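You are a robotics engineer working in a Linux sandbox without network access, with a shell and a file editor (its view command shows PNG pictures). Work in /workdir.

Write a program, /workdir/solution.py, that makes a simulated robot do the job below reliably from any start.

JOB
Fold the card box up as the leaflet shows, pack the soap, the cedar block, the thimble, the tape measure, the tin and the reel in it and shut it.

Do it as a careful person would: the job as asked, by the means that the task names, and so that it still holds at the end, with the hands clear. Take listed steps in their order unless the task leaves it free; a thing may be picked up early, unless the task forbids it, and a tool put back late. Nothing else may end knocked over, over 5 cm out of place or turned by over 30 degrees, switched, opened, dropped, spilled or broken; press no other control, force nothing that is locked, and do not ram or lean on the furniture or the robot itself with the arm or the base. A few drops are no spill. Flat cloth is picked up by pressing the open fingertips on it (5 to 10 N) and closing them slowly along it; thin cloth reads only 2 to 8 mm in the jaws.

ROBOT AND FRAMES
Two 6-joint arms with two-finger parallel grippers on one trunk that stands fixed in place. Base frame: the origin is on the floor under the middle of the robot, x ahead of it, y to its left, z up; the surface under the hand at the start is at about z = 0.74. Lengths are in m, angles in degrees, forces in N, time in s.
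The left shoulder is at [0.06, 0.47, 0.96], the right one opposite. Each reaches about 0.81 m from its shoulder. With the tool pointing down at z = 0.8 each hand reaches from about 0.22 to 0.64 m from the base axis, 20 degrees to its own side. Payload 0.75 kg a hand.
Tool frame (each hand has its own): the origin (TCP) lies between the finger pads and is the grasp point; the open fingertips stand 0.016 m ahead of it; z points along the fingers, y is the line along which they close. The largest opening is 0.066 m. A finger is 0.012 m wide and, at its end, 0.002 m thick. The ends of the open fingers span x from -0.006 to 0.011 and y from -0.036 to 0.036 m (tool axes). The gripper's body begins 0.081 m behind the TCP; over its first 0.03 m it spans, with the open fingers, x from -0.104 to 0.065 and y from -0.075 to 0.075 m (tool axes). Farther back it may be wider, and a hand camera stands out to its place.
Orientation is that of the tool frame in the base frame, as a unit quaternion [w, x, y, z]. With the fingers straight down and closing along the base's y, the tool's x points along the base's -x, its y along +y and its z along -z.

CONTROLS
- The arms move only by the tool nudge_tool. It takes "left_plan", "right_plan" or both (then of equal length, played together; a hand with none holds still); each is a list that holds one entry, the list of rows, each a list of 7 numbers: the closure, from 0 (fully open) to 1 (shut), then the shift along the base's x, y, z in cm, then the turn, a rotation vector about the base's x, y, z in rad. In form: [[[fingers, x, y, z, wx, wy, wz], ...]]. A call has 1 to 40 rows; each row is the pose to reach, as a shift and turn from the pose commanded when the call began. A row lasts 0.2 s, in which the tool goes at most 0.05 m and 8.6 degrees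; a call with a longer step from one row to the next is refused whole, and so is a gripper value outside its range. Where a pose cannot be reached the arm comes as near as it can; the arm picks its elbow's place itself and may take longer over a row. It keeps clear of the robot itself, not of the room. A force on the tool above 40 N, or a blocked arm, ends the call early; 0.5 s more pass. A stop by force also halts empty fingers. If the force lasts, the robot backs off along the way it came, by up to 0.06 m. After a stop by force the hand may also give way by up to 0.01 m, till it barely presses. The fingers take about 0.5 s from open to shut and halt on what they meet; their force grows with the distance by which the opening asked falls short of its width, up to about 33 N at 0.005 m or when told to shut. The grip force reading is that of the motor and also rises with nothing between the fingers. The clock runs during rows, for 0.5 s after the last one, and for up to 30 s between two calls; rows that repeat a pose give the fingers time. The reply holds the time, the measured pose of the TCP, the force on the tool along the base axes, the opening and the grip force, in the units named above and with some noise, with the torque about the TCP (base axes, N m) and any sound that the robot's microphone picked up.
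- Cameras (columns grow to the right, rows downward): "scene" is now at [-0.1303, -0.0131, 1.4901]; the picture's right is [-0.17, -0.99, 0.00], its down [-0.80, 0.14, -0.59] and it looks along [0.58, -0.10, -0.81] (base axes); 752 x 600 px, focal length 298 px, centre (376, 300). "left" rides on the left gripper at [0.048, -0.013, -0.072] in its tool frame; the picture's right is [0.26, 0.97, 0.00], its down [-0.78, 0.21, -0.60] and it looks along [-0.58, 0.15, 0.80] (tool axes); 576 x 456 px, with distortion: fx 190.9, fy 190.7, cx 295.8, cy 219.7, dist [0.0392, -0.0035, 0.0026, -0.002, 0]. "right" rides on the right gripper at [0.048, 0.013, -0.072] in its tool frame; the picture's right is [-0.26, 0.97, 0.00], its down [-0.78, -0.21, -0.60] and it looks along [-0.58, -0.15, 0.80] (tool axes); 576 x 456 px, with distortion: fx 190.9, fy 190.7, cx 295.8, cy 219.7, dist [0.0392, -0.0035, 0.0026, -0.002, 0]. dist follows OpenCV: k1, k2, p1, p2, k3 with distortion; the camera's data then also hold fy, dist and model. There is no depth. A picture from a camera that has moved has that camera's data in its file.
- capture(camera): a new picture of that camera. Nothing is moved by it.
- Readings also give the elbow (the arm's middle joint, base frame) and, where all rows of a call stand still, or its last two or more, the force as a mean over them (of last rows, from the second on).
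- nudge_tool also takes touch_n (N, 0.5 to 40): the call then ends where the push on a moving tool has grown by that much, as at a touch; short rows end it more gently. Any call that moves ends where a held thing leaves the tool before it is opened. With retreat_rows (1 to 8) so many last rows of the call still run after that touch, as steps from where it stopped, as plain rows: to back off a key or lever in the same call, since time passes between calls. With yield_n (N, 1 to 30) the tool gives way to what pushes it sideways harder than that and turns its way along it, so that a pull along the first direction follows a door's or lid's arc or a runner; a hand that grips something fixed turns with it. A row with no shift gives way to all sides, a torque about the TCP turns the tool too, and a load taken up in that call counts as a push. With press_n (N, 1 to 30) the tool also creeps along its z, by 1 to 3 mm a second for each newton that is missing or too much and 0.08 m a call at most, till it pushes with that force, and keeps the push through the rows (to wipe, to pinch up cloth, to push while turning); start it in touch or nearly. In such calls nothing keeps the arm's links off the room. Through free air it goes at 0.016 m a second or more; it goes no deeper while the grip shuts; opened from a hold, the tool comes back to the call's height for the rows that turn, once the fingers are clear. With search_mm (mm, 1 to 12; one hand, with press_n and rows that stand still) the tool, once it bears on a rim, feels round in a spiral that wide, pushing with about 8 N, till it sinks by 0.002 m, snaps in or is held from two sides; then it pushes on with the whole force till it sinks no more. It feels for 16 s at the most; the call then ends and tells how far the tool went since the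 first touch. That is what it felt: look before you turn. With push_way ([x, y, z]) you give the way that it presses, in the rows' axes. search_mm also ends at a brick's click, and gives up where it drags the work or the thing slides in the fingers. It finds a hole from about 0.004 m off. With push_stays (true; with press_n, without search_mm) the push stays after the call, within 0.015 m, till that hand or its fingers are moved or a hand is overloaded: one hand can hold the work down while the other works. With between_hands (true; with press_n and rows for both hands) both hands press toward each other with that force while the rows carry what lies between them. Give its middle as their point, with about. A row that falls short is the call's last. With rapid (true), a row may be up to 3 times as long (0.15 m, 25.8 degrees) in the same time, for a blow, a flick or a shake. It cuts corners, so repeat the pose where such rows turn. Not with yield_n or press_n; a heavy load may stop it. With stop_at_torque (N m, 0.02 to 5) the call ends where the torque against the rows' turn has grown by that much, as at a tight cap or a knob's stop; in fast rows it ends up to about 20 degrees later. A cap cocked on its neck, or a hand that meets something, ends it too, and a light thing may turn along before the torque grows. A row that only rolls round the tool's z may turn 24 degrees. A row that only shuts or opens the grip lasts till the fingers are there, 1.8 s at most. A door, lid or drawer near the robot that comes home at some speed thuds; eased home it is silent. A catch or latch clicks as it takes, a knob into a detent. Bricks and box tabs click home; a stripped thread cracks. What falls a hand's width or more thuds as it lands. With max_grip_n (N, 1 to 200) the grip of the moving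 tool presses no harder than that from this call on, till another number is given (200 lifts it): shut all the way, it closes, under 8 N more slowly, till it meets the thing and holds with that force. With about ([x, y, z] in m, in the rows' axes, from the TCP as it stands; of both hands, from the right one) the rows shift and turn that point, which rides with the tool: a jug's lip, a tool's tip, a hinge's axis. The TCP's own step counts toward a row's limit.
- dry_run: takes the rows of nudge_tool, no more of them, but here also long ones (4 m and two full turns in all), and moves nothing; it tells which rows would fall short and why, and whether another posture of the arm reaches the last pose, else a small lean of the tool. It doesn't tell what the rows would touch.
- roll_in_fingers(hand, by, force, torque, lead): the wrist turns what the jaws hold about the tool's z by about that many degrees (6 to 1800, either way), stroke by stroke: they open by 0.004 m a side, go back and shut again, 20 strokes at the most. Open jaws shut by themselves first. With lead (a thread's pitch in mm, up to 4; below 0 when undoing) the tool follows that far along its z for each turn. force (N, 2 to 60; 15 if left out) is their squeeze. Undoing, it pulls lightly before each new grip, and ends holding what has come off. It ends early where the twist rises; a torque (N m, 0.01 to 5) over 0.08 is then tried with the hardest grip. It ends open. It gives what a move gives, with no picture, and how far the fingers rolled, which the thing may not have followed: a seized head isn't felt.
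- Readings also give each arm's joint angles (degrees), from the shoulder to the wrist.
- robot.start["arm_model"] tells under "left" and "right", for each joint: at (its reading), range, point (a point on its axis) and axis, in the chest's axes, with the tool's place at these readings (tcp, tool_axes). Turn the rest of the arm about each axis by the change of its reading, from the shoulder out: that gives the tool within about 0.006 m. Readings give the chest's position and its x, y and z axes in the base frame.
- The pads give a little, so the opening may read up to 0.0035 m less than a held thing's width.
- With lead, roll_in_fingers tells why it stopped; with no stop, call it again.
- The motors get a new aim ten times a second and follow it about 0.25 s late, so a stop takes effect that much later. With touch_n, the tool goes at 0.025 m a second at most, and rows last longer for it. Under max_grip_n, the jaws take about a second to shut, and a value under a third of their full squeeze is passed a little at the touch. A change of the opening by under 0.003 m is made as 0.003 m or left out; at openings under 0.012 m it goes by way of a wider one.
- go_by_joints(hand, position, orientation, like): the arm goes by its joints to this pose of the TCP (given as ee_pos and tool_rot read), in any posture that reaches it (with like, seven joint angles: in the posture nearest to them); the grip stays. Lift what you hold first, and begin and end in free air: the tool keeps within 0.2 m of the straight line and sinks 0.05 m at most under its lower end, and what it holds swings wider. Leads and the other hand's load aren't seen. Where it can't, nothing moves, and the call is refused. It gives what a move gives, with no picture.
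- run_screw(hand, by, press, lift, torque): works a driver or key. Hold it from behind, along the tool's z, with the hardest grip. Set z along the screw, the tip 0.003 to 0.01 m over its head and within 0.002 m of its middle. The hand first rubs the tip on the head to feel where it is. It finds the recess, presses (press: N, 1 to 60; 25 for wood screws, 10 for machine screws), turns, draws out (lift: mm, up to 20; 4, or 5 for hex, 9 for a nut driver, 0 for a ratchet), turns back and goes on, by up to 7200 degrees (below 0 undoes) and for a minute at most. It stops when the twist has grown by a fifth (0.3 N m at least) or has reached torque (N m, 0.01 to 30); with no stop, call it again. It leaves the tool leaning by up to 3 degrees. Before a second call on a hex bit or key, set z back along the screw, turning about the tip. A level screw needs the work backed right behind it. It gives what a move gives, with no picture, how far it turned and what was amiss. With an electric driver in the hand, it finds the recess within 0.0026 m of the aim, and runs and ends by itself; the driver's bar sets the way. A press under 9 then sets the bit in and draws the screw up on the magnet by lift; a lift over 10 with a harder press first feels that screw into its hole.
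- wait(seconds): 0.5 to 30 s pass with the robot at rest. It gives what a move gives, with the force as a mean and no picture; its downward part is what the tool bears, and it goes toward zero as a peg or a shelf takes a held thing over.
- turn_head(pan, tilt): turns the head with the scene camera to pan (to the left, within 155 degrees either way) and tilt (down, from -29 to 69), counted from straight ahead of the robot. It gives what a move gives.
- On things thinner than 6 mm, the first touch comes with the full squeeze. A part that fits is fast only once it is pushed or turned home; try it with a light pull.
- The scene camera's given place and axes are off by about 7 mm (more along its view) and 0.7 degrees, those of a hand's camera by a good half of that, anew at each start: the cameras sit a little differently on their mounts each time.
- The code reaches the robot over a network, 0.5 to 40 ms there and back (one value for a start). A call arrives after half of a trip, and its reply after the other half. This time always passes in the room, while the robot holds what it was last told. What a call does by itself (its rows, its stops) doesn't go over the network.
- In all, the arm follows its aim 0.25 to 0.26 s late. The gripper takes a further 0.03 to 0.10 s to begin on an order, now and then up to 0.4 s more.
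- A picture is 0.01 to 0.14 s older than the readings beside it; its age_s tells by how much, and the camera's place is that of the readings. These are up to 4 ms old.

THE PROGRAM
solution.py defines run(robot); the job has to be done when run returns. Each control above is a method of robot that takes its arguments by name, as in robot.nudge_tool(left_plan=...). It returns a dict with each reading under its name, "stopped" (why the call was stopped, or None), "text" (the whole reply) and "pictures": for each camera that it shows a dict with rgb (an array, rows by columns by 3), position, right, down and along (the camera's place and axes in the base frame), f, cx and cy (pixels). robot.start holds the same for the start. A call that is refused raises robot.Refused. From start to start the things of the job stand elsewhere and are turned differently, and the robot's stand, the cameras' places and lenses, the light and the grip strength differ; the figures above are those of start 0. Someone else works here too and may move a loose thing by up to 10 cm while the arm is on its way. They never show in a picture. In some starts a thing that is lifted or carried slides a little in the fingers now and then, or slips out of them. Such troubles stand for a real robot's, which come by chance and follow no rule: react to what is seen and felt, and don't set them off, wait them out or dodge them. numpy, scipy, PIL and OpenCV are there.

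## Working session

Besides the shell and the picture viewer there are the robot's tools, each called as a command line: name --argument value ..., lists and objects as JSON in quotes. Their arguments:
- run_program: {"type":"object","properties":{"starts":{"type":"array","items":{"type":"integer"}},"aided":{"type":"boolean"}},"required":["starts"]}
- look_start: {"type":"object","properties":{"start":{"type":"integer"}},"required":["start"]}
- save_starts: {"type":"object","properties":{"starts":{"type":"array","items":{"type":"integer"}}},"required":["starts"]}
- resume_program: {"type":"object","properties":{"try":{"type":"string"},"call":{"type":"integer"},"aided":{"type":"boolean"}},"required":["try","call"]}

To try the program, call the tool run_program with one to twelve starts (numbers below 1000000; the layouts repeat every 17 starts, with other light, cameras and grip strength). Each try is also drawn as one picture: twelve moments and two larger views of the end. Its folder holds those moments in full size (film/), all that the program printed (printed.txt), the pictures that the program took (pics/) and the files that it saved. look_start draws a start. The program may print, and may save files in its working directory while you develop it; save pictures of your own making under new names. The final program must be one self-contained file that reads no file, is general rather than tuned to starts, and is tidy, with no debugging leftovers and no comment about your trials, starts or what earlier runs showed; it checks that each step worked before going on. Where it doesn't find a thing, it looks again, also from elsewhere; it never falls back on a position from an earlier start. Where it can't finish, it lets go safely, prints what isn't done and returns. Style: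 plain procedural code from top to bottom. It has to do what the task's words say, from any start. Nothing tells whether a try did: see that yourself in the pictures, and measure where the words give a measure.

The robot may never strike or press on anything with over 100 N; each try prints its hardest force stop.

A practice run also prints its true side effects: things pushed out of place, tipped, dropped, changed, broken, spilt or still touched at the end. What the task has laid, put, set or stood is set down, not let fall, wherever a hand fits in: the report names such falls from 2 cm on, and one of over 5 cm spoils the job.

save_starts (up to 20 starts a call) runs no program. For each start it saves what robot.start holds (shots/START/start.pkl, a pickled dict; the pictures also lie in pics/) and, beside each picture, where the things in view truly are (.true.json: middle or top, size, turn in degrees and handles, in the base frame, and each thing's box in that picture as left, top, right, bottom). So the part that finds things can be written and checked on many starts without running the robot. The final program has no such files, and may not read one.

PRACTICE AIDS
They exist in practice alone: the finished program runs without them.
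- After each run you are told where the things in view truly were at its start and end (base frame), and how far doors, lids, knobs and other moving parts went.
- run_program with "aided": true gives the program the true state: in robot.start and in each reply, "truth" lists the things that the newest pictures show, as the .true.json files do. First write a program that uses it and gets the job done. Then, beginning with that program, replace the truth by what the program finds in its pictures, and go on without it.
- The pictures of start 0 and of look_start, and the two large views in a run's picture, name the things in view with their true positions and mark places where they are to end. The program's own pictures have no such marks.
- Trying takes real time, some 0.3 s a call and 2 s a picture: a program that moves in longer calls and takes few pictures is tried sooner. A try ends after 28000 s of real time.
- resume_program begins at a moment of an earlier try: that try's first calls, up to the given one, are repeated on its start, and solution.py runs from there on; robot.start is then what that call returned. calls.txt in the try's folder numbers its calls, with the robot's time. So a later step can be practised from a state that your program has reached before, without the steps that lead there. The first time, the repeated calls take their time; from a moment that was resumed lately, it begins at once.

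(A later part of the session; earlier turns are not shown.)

View /workdir/dev/v.png

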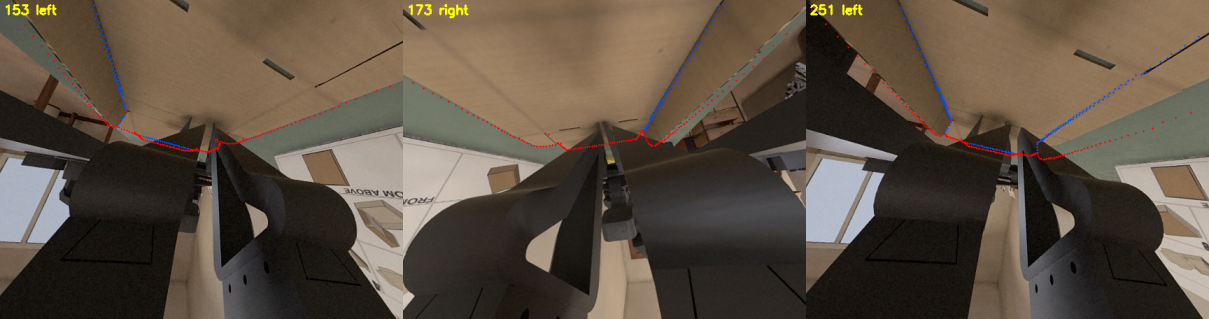

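```bash
cd /workdir; wc -l src/*.py dev/*.py; cat src/1_arms.py src/2_sight.py
```

```text
   244 src/1_arms.py
   374 src/2_sight.py
   116 src/3_table.py
   117 src/4_about.py
   148 src/5_things.py
   135 src/6_holding.py
   157 src/7_folding.py
    53 src/8_main.py
    68 dev/cal1.py
    21 dev/cal2.py
   153 dev/ctl.py
    10 dev/dvv.py
    16 dev/e1.py
    18 dev/e2.py
    20 dev/e3.py
    25 dev/e4.py
    23 dev/e5.py
    15 dev/e6.py
    25 dev/e7.py
    32 dev/e8.py
    46 dev/e9.py
    21 dev/fing.py
    44 dev/fing2.py
   152 dev/fold.py
    57 dev/hook.py
    13 dev/kin.py
    18 dev/kinlib.py
    66 dev/lib0.py
    92 dev/lid.py
    28 dev/lookt.py
    13 dev/m1.py
    27 dev/m2.py
    45 dev/mock.py
    14 dev/model.py
    38 dev/off.py
    19 dev/pn.py
    13 dev/pv.py
    14 dev/pw.py
    36 dev/rect.py
    24 dev/region.py
     3 dev/rs.py
    23 dev/sag.py
    17 dev/sheet.py
    32 dev/sim.py
     1 dev/st.py
    13 dev/top.py
     9 dev/x.py
  2648 total
"""Folds the card box as its leaflet shows, packs the six things and shuts the lid.

Box frame: origin in the middle of the floor, x toward the robot ("near"), y toward
the lid, z up.  The "front" hand works at the front wall, the "lid" hand at the lid.
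"""
import re

import cv2
import numpy as np
from scipy.ndimage import gaussian_filter1d
from scipy.spatial.transform import Rotation

S = {}  # everything the program has learnt so far
X, Y, UP = np.eye(3)
NONE = np.zeros(3)
TABLE = 0.74
SIDE = {'left': 1, 'right': -1}
OTHER = {'left': 'right', 'right': 'left'}
OPEN = 0.066
TIP = np.array([0.003, 0, 0.016])
BODY = np.array([[x, y, z] for x in (-.104, .065) for y in (-.075, .075) for z in (-.097, -.127)])
LIMITS = np.radians([[-175, 175], [-104, 70], [2, 178], [-175, 175], [-105, 126], [-175, 175]])
FRICTION = np.radians([.30, .62, .47, .19, .14, .26])
STIFFNESS = np.array([80, 290, 245, 28, 70, 15.])


# ---------------------------------------------------------------- geometry

def unit(v):
    return np.asarray(v, float) / np.linalg.norm(v, axis=-1, keepdims=True)


def cs(degrees):
    return np.cos(np.radians(degrees)), np.sin(np.radians(degrees))


def wrap(angle):
    return (angle + np.pi) % (2 * np.pi) - np.pi


def rot(vector):
    return cv2.Rodrigues(np.asarray(vector, float))[0]


def rotvec(matrix):
    return Rotation.from_matrix(matrix).as_rotvec()


def frame(z, x):
    """Tool axes with the fingers along z and the camera's side toward x."""
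    z = unit(z)
    x = unit(x - z * np.dot(x, z))
    return np.column_stack([x, np.cross(z, x), z])


def chain(hand, q):
    """TCP, tool axes, joint places and joint axes of an arm at the joint angles q."""
    s = SIDE[hand]
    waist = rot(-s * q[0] * UP)
    fore = waist @ rot((q[1] + q[2]) * Y)
    rolled = fore @ rot(-s * q[3] * UP)
    tool = rolled @ rot(q[4] * Y) @ rot(-s * q[5] * UP)
    shoulder = np.array([.06, .47 * s, .96])
    elbow = shoulder + waist @ rot(q[1] * Y) @ [.05955, 0, .3]
    wrist = elbow + .3 * fore[:, 2]
    places = np.array([shoulder, shoulder, elbow, wrist, wrist, wrist])
    axes = np.array([-s * UP, waist[:, 1], waist[:, 1], -s * fore[:, 2], rolled[:, 1], -s * tool[:, 2]])
    return wrist + .1998 * tool[:, 2], tool, places, axes


def inverse(hand, tip, tool, near):
    """Joint angles that put the fingertips at tip, with the wrist posture of near."""
    s = SIDE[hand]
    wrist = tip - tool @ TIP - .1998 * tool[:, 2] - [.06, .47 * s, .96]
    upper, lean, span = np.hypot(.05955, .3), np.arctan2(.05955, .3), np.linalg.norm(wrist)
    if not .1 < span < upper + .3:
        return None
    q0 = -s * np.arctan2(wrist[1], wrist[0])
    q1 = np.arccos(wrist[2] / span) - np.arccos((upper**2 + span**2 - .09) / (2 * upper * span)) - lean
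    q2 = np.arccos((span**2 - upper**2 - .09) / (.6 * upper)) + lean
    m = (rot(-s * q0 * UP) @ rot((q1 + q2) * Y)).T @ tool
    q = np.array([q0, q1, q2, -s * np.arctan2(m[1, 2], m[0, 2]), np.arccos(np.clip(m[2, 2], -1, 1)),
                  -s * np.arctan2(m[2, 1], -m[2, 0])])
    if abs(wrap(q[3] - near[3])) > np.pi / 2:
        q[3:] = wrap(q[3] + np.pi), -q[4], wrap(q[5] + np.pi)
    return q


# ---------------------------------------------------------------- arms
# A pose is (fingertip, tool axes, closure, push); None keeps a value.  The soft joints
# are commanded beyond the pose by their sag, their friction and the wanted push.

def call(name, **arguments):
    try:
        reply = getattr(S['robot'], name)(**arguments)
    except S['robot'].Refused as refusal:
        raise RuntimeError(f'{name} refused: {refusal}')
    if 'left_ee_pos' in reply:
        S['reply'] = reply
    S['clicks'] += sum(line.count('click') for line in reply['text'].split('\n') if line.startswith('heard'))
    return reply


def reading(hand):
    w, x, y, z = S['reply'][hand + '_tool_rot']
    return np.array(S['reply'][hand + '_ee_pos']), Rotation.from_quat([x, y, z, w]).as_matrix()


def joints(hand):
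    coarse = np.radians(np.delete(S['reply'][hand + '_joint angles'], 2))
    tcp, tool = reading(hand)
    fine = inverse(hand, tcp + tool @ TIP, tool, coarse)
    return coarse if fine is None or np.abs(fine - coarse).max() > .01 else fine


def here(hand):
    tcp, tool = chain(hand, joints(hand) + S['state'][hand])[:2]
    return tcp + tool @ TIP, tool


def width(hand):
    return S['reply'][hand + '_grip_width']


def closure(opening):
    return float(np.clip(1 - opening / OPEN, 0, 1))


def solve(hand, tip, tool, near):
    q = inverse(hand, tip, tool, near)
    if q is None:
        raise RuntimeError(f'the {hand} hand cannot reach {np.round(tip, 3)}')
    return q - S['state'][hand]


def command(hand, q, push):
    tcp, tool, places, axes = chain(hand, q)
    wrist_load = axes @ np.cross(UP, tool[:, 2])
    upper, fore = np.sin(q[1] + .196), np.sin(q[1] + q[2])
    sag = np.radians([0, .88 * upper + .62 * fore, .6 * fore, 0, 0, 0] + wrist_load * [0, .17, .1, .48, .28, 0])
    load = np.cross(axes, tcp + tool @ TIP - places) @ push / STIFFNESS
    aim = q - sag + load + FRICTION * S['way'][hand] + S['trim'][hand]
    if np.any(aim < LIMITS[:, 0] + .02) or np.any(aim > LIMITS[:, 1] - .02):
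        raise RuntimeError(f'a joint of the {hand} arm is at its end')
    return aim


def drive(hand, aim):
    tcp, tool = chain(hand, aim)[:2]
    x, y, z, w = Rotation.from_matrix(tool).as_quat().tolist()
    reply = call('go_by_joints', hand=hand, position=tcp.tolist(), orientation=[w, x, y, z],
                 like=np.degrees(np.insert(aim, 2, 0)).tolist())
    S['sent'][hand] = aim
    return reply


def jump(hand, tip, tool, near=np.zeros(6)):
    """Goes through free air by the joints."""
    q = solve(hand, tip, tool, near)
    S['way'][hand], S['trim'][hand] = np.zeros(6), np.zeros(6)
    reply = drive(hand, command(hand, q, NONE))
    if reply['stopped']:
        resume(hand)
        raise RuntimeError(reply['stopped'])
    S['q'][hand], S['aim'][hand] = q, (tip, tool, S['aim'][hand][2], NONE)


def resume(hand):
    """Takes the place where the hand has come to rest as its aim."""
    S['q'][hand], S['way'][hand], S['trim'][hand] = joints(hand), np.zeros(6), np.zeros(6)
    S['aim'][hand] = *here(hand), S['aim'][hand][2], NONE
    S['sent'][hand] = joints(hand)
    drive(hand, command(hand, S['q'][hand], NONE))


def play(rows, loaded=False, **options):
    """Plays rows of (joint command, closure); with loaded, losing the held thing is an error."""
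    done = 0
    while done < len(next(iter(rows.values()))):
        plans = {}
        for hand in rows:
            tcp, tool = chain(hand, S['sent'][hand])[:2]
            plan = []
            for aim, grip in rows[hand][done:done + 40]:
                place, axes = chain(hand, aim)[:2]
                plan.append([float(grip), *(100 * (place - tcp)).tolist(), *rotvec(axes @ tool.T).tolist()])
            plans[hand + '_plan'], S['sent'][hand] = [plan], aim
        reply = call('nudge_tool', **plans, **options)
        stop = reply['stopped'] or ''
        if 'left the tool' in stop and not loaded:
            done += int(re.search(r'row (\d+)', stop).group(1))
            for hand in rows:
                drive(hand, rows[hand][done - 1][0])
        elif stop or 'out of reach' in reply['text']:
            for hand in rows:
                resume(hand)
            raise RuntimeError(stop or 'a hand fell short of its way')
        else:
            done += 40


def move(paths, step=.02, turn=6, hold=0, **options):
    """Moves one or both hands through their lists of poses, by step and turn a row at most."""
    rows = {hand: [] for hand in paths}
    aims, q = dict(S['aim']), dict(S['q'])
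    for i in range(max(map(len, paths.values()))):
        goals, count = {}, 1
        for hand, path in paths.items():
            pose = (*path[min(i, len(path) - 1)], None, None, None)
            old = aims[hand]
            new = goals[hand] = tuple(a if b is None else b for a, b in zip(old, pose))
            count = max(count, np.linalg.norm(new[0] - old[0]) / step, np.linalg.norm(new[3] - old[3]) / 4,
                        np.degrees(np.linalg.norm(rotvec(new[1] @ old[1].T))) / turn)
        for hand, new in goals.items():
            old = aims[hand]
            twist = rotvec(new[1] @ old[1].T)
            for t in np.linspace(0, 1, int(count - 1e-6) + 2)[1:]:
                tip, grip, push = (old[k] + t * (new[k] - old[k]) for k in (0, 2, 3))
                last, q[hand] = q[hand], solve(hand, tip, rot(t * twist) @ old[1], q[hand])
                S['way'][hand] = np.clip(S['way'][hand] + (q[hand] - last) / .002, -1, 1)
                rows[hand].append((command(hand, q[hand], push), grip))
            aims[hand] = new
    S['aim'], S['q'] = aims, q
    play({hand: path + path[-1:] * hold for hand, path in rows.items()}, **options)


def go(hand, tip=None, tool=None, grip=None, push=None, **options):
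    move({hand: [(tip, tool, grip, push)]}, **options)


def settle(hand, within=.0015):
    """Works off what the joints' friction has left between the hand and its aim."""
    for _ in range(4):
        if np.linalg.norm(here(hand)[0] - S['aim'][hand][0]) < within:
            break
        error = S['q'][hand] - joints(hand)
        off = np.abs(error) > np.radians([.08, .08, .1, .3, .25, .6])
        back = off & (error * S['way'][hand] < np.abs(error) / 2)
        S['way'][hand] = np.where(back, np.sign(error), S['way'][hand])
        S['trim'][hand] = np.clip(S['trim'][hand] + error * (off & ~back), -FRICTION, FRICTION)
        play({hand: [(command(hand, S['q'][hand], S['aim'][hand][3]), S['aim'][hand][2])]})
    S['trim'][hand] = S['trim'][hand] / 2


# ---------------------------------------------------------------- the box's shape

CARD = .003
# panel: its parent, a point of its crease, the way in which it leaves the crease when flat
CREASES = {'front': ('floor', (0, -.0815), (0, -1)), 'top': ('front', (0, -.1295), (0, -1)),
           'inner': ('top', (0, -.1365), (0, -1)), 'back': ('floor', (0, .0815), (0, 1)),
           'lid': ('back', (0, .1297), (0, 1)), 'flap': ('lid', (0, .2828), (0, 1))}
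SHAPES = {name: [(-a, y0), (a, y0), (b, y1), (-b, y1)] for name, (a, y0, b, y1) in {
    'floor': (.0965, -.0815, .0965, .0815), 'front': (.0965, -.0815, .0965, -.1295),
    'top': (.0965, -.1295, .0935, -.1365), 'inner': (.0935, -.1365, .090, -.1845),
    'back': (.0965, .0815, .0965, .1297), 'lid': (.0917, .1297, .0917, .2828),
    'flap': (.086, .2828, .075, .322)}.items()}
ENDS = {'near': 1, 'far': -1}
for end, sign in ENDS.items():
    for part, parent, point, way, corners in (
            ('side', 'floor', (.0965, 0), (sign, 0), [(.0965, -.0785), (.145, -.0785), (.145, .0785), (.0965, .0785)]),
            ('front ear', end + ' side', (.12, -.0785), (0, -1),
             [(.0995, -.0785), (.0995, -.1365), (.130, -.1365), (.1415, -.120), (.143, -.0785)]),
            ('back ear', end + ' side', (.12, .0785), (0, 1),
             [(.0995, .0785), (.0995, .1325), (.131, .1325), (.142, .116), (.143, .0785)]),
            ('wing', 'lid', (.0917, .2), (sign, 0),
             [(.0917, .133), (.118, .153), (.1317, .178), (.1317, .258), (.0917, .275)])):
        CREASES[f'{end} {part}'] = parent, (sign * point[0], point[1]), way
        SHAPES[f'{end} {part}'] = [(sign * x, y) for x, y in corners]
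CORNERS = np.array([[(x, y, CARD / 2, 1) for x, y in (shape + shape[-1:])[:5]] for shape in SHAPES.values()])
SPACING = .006


def rim_points():
    """Points along all panel edges: panel number, flat place and outward direction."""
    found = []
    for number, corners in enumerate(CORNERS):
        for a, b in zip(corners, np.roll(corners, -1, 0)):
            count = int(np.linalg.norm(b - a) / SPACING)
            for t in (np.arange(count) + .5) / max(count, 1):
                out = unit([a[1] - b[1], b[0] - a[0], 0, 0])
                found.append((number, a + t * (b - a), out * np.sign(out @ (a - corners.mean(0)))))
    return [np.array(column) for column in zip(*found)]


def crease_twist(point, way):
    twist = np.zeros((4, 4))
    twist[2, :2], twist[:2, 2] = way, np.negative(way)
    twist[:3, 3] = -twist[:3, :3] @ [*point, CARD / 2]
    return twist


RIM_PANEL, RIM_POINT, RIM_OUT = rim_points()
TWISTS = {name: crease_twist(point, way) for name, (_, point, way) in CREASES.items()}


def box_frame(pose):
    """pose: x, y toward the front hand's side, and turn in degrees."""
    (c, s), m = cs(pose[2]), SIDE[S['front']]
    return np.array([[-c, s, 0, pose[0]], [-m * s, -m * c, 0, m * pose[1]], [0, 0, 1, TABLE], [0, 0, 0, 1]])


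def at(*point):
    """A point of the box frame in the base frame."""
    return box_frame(S['state']['pose'])[:3] @ [*point, 1]


def toward(vector):
    """A direction of the box frame in the base frame."""
    return box_frame(S['state']['pose'])[:3, :3] @ vector


def hinge(name, angle):
    c, s = cs(angle)
    return np.eye(4) + s * TWISTS[name] + (1 - c) * TWISTS[name] @ TWISTS[name]


def placements(state):
    """For each panel the matrix from flat coordinates to the base frame."""
    placed = {'floor': box_frame(state['pose'])}
    for name, (parent, _, _) in CREASES.items():
        placed[name] = placed[parent] @ hinge(name, state[name])
    return np.array([placed[name] for name in SHAPES])


def panel(name, angles):
    """Axes and origin of a panel's flat coordinates in the box frame, with some angles changed."""
    matrix = np.eye(4)
    while name != 'floor':
        matrix = hinge(name, angles.get(name, S['state'][name])) @ matrix
        name = CREASES[name][0]
    return matrix[:3, :3], matrix[:3, 3]


# ---------------------------------------------------------------- pictures

CARD_TINT = np.array([.305, -.155])  # log red/green and log blue/green, beyond the table's


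def table_tint(tints):
    """The camera's colour cast, from the pair of peaks that table and card make."""
    counts, reds, blues = np.histogram2d(*tints.reshape(-1, 2).T, 100, [[-.5, .5], [-.7, .3]])
    counts = cv2.GaussianBlur(counts, (0, 0), 1.5)
    pairs = counts * np.sqrt(np.roll(counts, -np.round(100 * CARD_TINT).astype(int), (0, 1)))
    i, j = np.unravel_index(pairs.argmax(), pairs.shape)
    return np.array([reds[i], blues[j]]) + .005


def take(name):
    """A picture in three channels: log brightness, warmth (table 0, card 1), greyness (table 0, grey 1)."""
    picture = call('capture', camera=name)['pictures'][name]
    red, green, blue = cv2.split(np.log(cv2.GaussianBlur(picture['rgb'].astype(np.float32), (0, 0), .8) + 4))
    tints = np.dstack([red - green, blue - green])
    if name not in S['tint']:
        S['tint'][name] = table_tint(tints[green > 4])
    mix = np.column_stack([CARD_TINT / (CARD_TINT @ CARD_TINT), [2.4, 4.7]])
    image = np.dstack([(red + green) / 2, (tints - S['tint'][name]) @ mix]).astype(np.float32)
    axes = Rotation.from_matrix(np.column_stack([picture[k] for k in ('right', 'down', 'along')])).as_matrix()
    view = {'name': name, 'image': image, 'place': np.array(picture['position']), 'axes': axes,
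            'focal': np.array([picture['f'], picture.get('fy', picture['f'])]),
            'centre': np.array([picture['cx'], picture['cy']]) - .5, 'dist': picture.get('dist', np.zeros(5))}
    if name in SIDE:
        tcp, tool = reading(name)
        place = S['mounts'].setdefault(name, tool.T @ (view['place'] - tcp))
        view.update(joints=joints(name), place=place, axes=tool.T @ axes)
    return view


def shifted(place, axes, error):
    return place + error[:3], rot(error[3:]) @ axes


def camera(view, state):
    name = view['name']
    place, axes = shifted(view['place'], view['axes'], state[name + ' mount'])
    if name not in SIDE:
        return place, axes
    tcp, tool = chain(name, view['joints'] + state[name])[:2]
    return tcp + tool @ place, tool @ axes


def project(view, points, place, axes):
    seen = (points - place) @ axes
    depth = np.maximum(seen[..., 2], .002)
    x, y = seen[..., 0] / depth, seen[..., 1] / depth
    k1, k2, p1, p2, _ = view['dist']
    r2 = np.minimum(x * x + y * y, 5)
    gain = 1 + k1 * r2 + k2 * r2 * r2
    bent = [x * gain + 2 * p1 * x * y + p2 * (r2 + 2 * x * x), y * gain + 2 * p2 * x * y + p1 * (r2 + 2 * y * y)]
    return np.stack(bent, -1) * view['focal'] + view['centre']


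def sample(image, pixels):
    """The image at these pixels; outside the picture it reads dark grey."""
    values = cv2.remap(image, pixels.reshape(len(pixels), -1, 2).astype(np.float32), None, cv2.INTER_LINEAR,
                       borderValue=(3, 0, 1))
    return values.reshape(pixels.shape[:-1] + image.shape[2:])


def is_card(values):
    return values[..., 1] > .6


def is_table(values):
    return (np.abs(values[..., 1]) < .4) & (np.abs(values[..., 2]) < .45)


def cast(placed, origin, rays):
    """The first panel that each ray meets (-1 for none) and the multiple of the ray at which it does."""
    corners = np.einsum('pij,pkj->kpi', placed[:, :3], CORNERS) - origin
    normals = np.cross(corners[1] - corners[0], corners[2] - corners[1])
    offsets = (normals * corners[0]).sum(1)[:, None]
    fences = np.cross(corners, np.roll(corners, -1, 0)) * np.sign(offsets)
    inside = (fences.astype(np.float32) @ rays.T.astype(np.float32)).min(0) >= -1e-9
    depths = np.where(inside, np.abs(offsets / (normals @ rays.T + 1e-15)), np.inf)
    return np.where(inside.any(0), depths.argmin(0), -1), depths.min(0)


def normals_in_picture(view, points, along, outward, eye):
    """Pixels of edge points, the edges' outward normals there, and pixels to a metre along them."""
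    pixels = project(view, points, *eye)
    tangent = project(view, points + 1e-4 * along, *eye) - pixels + 1e-9
    normal = unit(tangent[:, ::-1] * [1, -1])
    normal *= np.sign(((project(view, points + 1e-4 * outward, *eye) - pixels) * normal).sum(1, keepdims=True))
    return pixels, normal, 1e4 * np.linalg.norm(tangent, axis=1)


def visible_edges(view, state):
    """The rim points at which the picture should show an edge; free ones have no card behind them."""
    placed, eye = placements(state), camera(view, state)
    matrices = placed[RIM_PANEL, :3]
    points, outward = np.einsum('nij,nj->ni', matrices, RIM_POINT), np.einsum('nij,nj->ni', matrices, RIM_OUT)
    face, rays = matrices[:, :, 2], points - eye[0]
    distance, along = np.linalg.norm(rays, axis=1), np.cross(outward, face)
    lift = -CARD / 2 * np.sign((face * rays).sum(1) * (outward * rays).sum(1))[:, None]
    beyond = unit(np.cross(along, rays))
    beyond *= (np.sign((beyond * outward).sum(1)) * (.002 + 2 * distance / view['focal'][0]))[:, None]
    unhidden = cast(placed, eye[0], rays - .002 * outward)[1] > 1 - .004 / distance
    behind, depth = cast(placed, eye[0], rays + beyond)
    bent = np.abs((placed[behind, :3, 2] * face).sum(1)) < .9
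    pixels, normal, scale = normals_in_picture(view, points + lift * face, along, outward, eye)
    shown = np.all((pixels > 4) & (pixels < np.array(view['image'].shape[1::-1]) - 5), 1)
    keep = shown & unhidden & (depth > 1 - .012 / distance) & (bent | (depth > 1 + .02 / distance)) & (distance > .05)
    edges = {'panel': RIM_PANEL, 'flat': RIM_POINT + lift * [0, 0, 1, 0], 'pixel': pixels, 'normal': normal,
             'length': scale * SPACING, 'free': behind < 0, 'distance': distance}
    return {key: value[keep] for key, value in edges.items()}


def profiles(image, pixels, normals, reach):
    offsets = np.arange(-reach, reach + .1, .5)
    return offsets, sample(image, pixels[:, None] + offsets[:, None] * normals[:, None])


def edge_strength(view, edges, reach):
    """Along each edge's normal, how much the picture looks like that edge (0 to 1)."""
    offsets, values = profiles(view['image'], edges['pixel'], edges['normal'], reach + 3)
    slope = gaussian_filter1d(values, 1.6, axis=1, order=1)[:, 6:-6]
    inner, outer = values[:, :-12], values[:, 12:]
    backdrop = is_table(outer) | ((outer[..., 0] > 4.8) & ~is_card(outer))
    free = np.clip(-slope[..., 1] / .1, 0, None) * (is_card(inner) & backdrop)
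    folded = np.abs(slope[..., 0]) / .05 * (is_card(inner) & is_card(outer))
    strength = np.where(edges['free'][:, None], np.maximum(free, .4 * folded), folded)
    return offsets[6:-6], strength / (1 + strength)


def peak(offsets, strength):
    """Offset of the best response in each row, nearer ones preferred, and that response."""
    rows = np.arange(len(strength))
    best = np.clip((strength * (1 - .3 * np.abs(offsets) / offsets[-1])).argmax(1), 1, len(offsets) - 2)
    a, b, c = (strength[rows, best + k] for k in (-1, 0, 1))
    return offsets[best] + np.clip(.25 * (c - a) / np.maximum(2 * b - a - c, 1e-4), -.5, .5), b


def fit(misses, start, slack, softness):
    """Robust least squares for a vector that is expected within slack of zero."""
    x, base = start, misses(start)
    slopes = np.column_stack([(misses(start + .01 * d) - base) / .01 for d in np.diag(slack)])
    for _ in range(8):
        weight = .2 / (1 + ((base + slopes @ ((x - start) / slack)) / softness)**2)
        target = slopes @ (start / slack) - base
        x = slack * np.linalg.solve(slopes.T @ (weight[:, None] * slopes) + np.eye(len(x)), slopes.T @ (weight * target))
    return x


def refine(views, slack, reaches=(6, 4, 3)):
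    """Moves the parts of the state named in slack till the box's edges lie on those in the pictures."""
    prior = dict(S['state'])
    slacks = [np.atleast_1d(v) for v in slack.values()] + [np.repeat([.0006, .003], 3)] * len(views)
    splits = np.cumsum([len(v) for v in slacks])[:-1]

    def unpack(x):
        parts = np.split(x, splits)
        changed = {key: prior[key] + part.reshape(np.shape(prior[key])) for key, part in zip(slack, parts)}
        return {**prior, **changed}, parts[len(slack):]

    def misses(x):
        state, wobbles = unpack(x)
        placed, result = placements(state), [np.zeros(0)]
        for view, wobble, (number, flat, target, normal) in zip(views, wobbles, matches):
            points = np.einsum('nij,nj->ni', placed[number, :3], flat)
            result.append(((project(view, points, *shifted(*camera(view, state), wobble)) - target) * normal).sum(1))
        return np.concatenate(result)

    x = np.zeros(sum(map(len, slacks)))
    for reach in reaches:
        matches = []
        for view in views:
            edges = visible_edges(view, S['state'])
            if len(edges['free']):
                offset, strength = peak(*edge_strength(view, edges, reach))
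                good = (strength > .3) & (edges['free'] | (reach < 8))
                target = edges['pixel'] + offset[:, None] * edges['normal']
                trust = np.where(edges['free'], 1, .5) / np.hypot(.6, .0007 * view['focal'][0] / edges['distance'])
                edges = edges['panel'][good], edges['flat'][good], target[good], (edges['normal'] * trust[:, None])[good]
            else:
                edges = edges['panel'], edges['flat'], edges['pixel'], edges['normal']
            matches.append(edges)
        x = fit(misses, x, np.concatenate(slacks), max(1, reach / 4))
        S['state'] = unpack(x)[0]


def landmarks(view):
    """Rays to points around the box, with +1 where the picture shows card before the table and -1 for table."""
    eye = camera(view, S['state'])
    step = 3 if view['name'] == 'scene' else 5
    pixels = np.mgrid[2:view['image'].shape[1]:step, 2:view['image'].shape[0]:step].reshape(2, -1).T
    lens = np.vstack([np.column_stack([np.diag(view['focal']), view['centre']]), UP])
    flat = cv2.undistortPoints(pixels[:, None].astype(float), lens, np.array(view['dist'], float))[:, 0]
    rays = np.column_stack([flat, np.ones(len(flat))]) @ eye[1].T
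    ground = eye[0] + rays * ((TABLE - eye[0][2]) / np.minimum(rays[:, 2], -1e-3))[:, None]
    values = view['image'][pixels[:, 1], pixels[:, 0]]
    votes = (is_card(values) & (ground[:, 0] > S['edge'] + .01)).astype(float) - is_table(values)
    keep = (votes != 0) & (ground[:, 0] < .75) & (np.abs(ground[:, 1]) < .45)
    return eye[0], rays[keep], votes[keep] * step**2


def agreement(views, state):
    """How well the box in this state explains the pictures, in pixels of matched edge."""
    total = 0
    for view in views:
        if 'marks' not in view:
            view['marks'] = landmarks(view)
        origin, rays, votes = view['marks']
        total += votes[cast(placements(state), origin, rays)[0] >= 0].sum() / 8
        edges = visible_edges(view, state)
        if len(edges['free']):
            total += ((edge_strength(view, edges, 1.5)[1].max(1) - .25) * edges['length']).sum()
    return total


def search(views, key, candidates, handicaps=0):
    scores = np.array([agreement(views, {**S['state'], key: value}) for value in candidates]) - handicaps
    S['state'][key] = candidates[scores.argmax()]


def search_pose(views, sizes):
    """Shifts and turns the box, in steps of these sizes, as long as it explains the pictures better."""
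    for size in sizes:
        for _ in range(6):
            pose = S['state']['pose']
            steps = np.diag([size, size, 250 * size])
            search(views, 'pose', [pose, *(pose + steps), *(pose - steps)])
            if S['state']['pose'] is pose:
                break


def matched(views):
    """The share of the box's outline before the table that lies where the state puts it."""
    hits = total = 0
    for view in views:
        edges = visible_edges(view, S['state'])
        if len(edges['free']):
            values = profiles(view['image'], edges['pixel'], edges['normal'], 2.5)[1]
            inner, outer = values[:, 0], values[:, -1]
            ground = edges['free'] & (is_table(inner) | is_table(outer))
            hits, total = hits + (ground & is_card(inner)).sum(), total + ground.sum()
    return (hits + 4) / (total + 5)


def finger_mount(views):
    """How a hand's camera really sits, from the edges of the open fingers in its pictures."""
    view, light = views[0], np.mean([np.exp(v['image'][..., 0] - 4) for v in views], 0)
    lines = []
    for s in (1, -1):
        heel, toe = np.array([-.0015, s * OPEN / 2, .016]), np.array([.0082, s * OPEN / 2, .016])
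        inner, outer = np.array([-.353, s * .0964, -1]), np.array([.2085, s * .42, -1])
        for a, b, count in ((heel + .0015 * X, toe - .0015 * X, 8), (heel + .002 * inner, heel + .05 * inner, 20),
                            (toe + s * .0025 * Y + .002 * outer, toe + s * .0025 * Y + .03 * outer, 14)):
            lines += [(p, unit(b - a), unit(p - [.003, s * .037, 0])) for p in np.linspace(a, b, count)]
    points, along, outward = map(np.array, zip(*lines))
    error = np.zeros(6)
    for reach in (30, 20, 12, 8, 5, 3, 3):
        pixels, normals, _ = normals_in_picture(view, points, along, outward, shifted(view['place'], view['axes'], error))
        offsets, values = profiles(light, pixels, normals, reach)
        offset, strength = peak(offsets, gaussian_filter1d(values, 1.6, axis=1, order=1))
        targets, trust = pixels + offset[:, None] * normals, 3 * normals * (strength > .02)[:, None]
        error = fit(lambda e: ((project(view, points, *shifted(view['place'], view['axes'], e)) - targets) * trust).sum(1),
                    error, np.repeat([.004, .005], 3), reach)
    return error


def look(cameras, expected={}):
    """Brings the box's pose up to date, and the creases for which an expected angle is given."""
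    views = [take(name) for name in cameras]
    S['state'].update(expected)
    angles = np.arange(0, 130, 4.)
    for sizes in ((), (.012, .006), (.04, .02, .01, .005)):
        search_pose(views, sizes)
        for name, angle in expected.items():
            search(views, name, angles, .3 * np.minimum(np.abs(angles - angle), 30))
        refine(views, {'pose': [.005, .005, 2], **dict.fromkeys(expected, 5)}, (8, 5, 3))
        share = matched(views)
        if share > .7 or 'scene' not in cameras:
            break
    if share < .45:
        raise RuntimeError('the box is not as expected')
    return share
```

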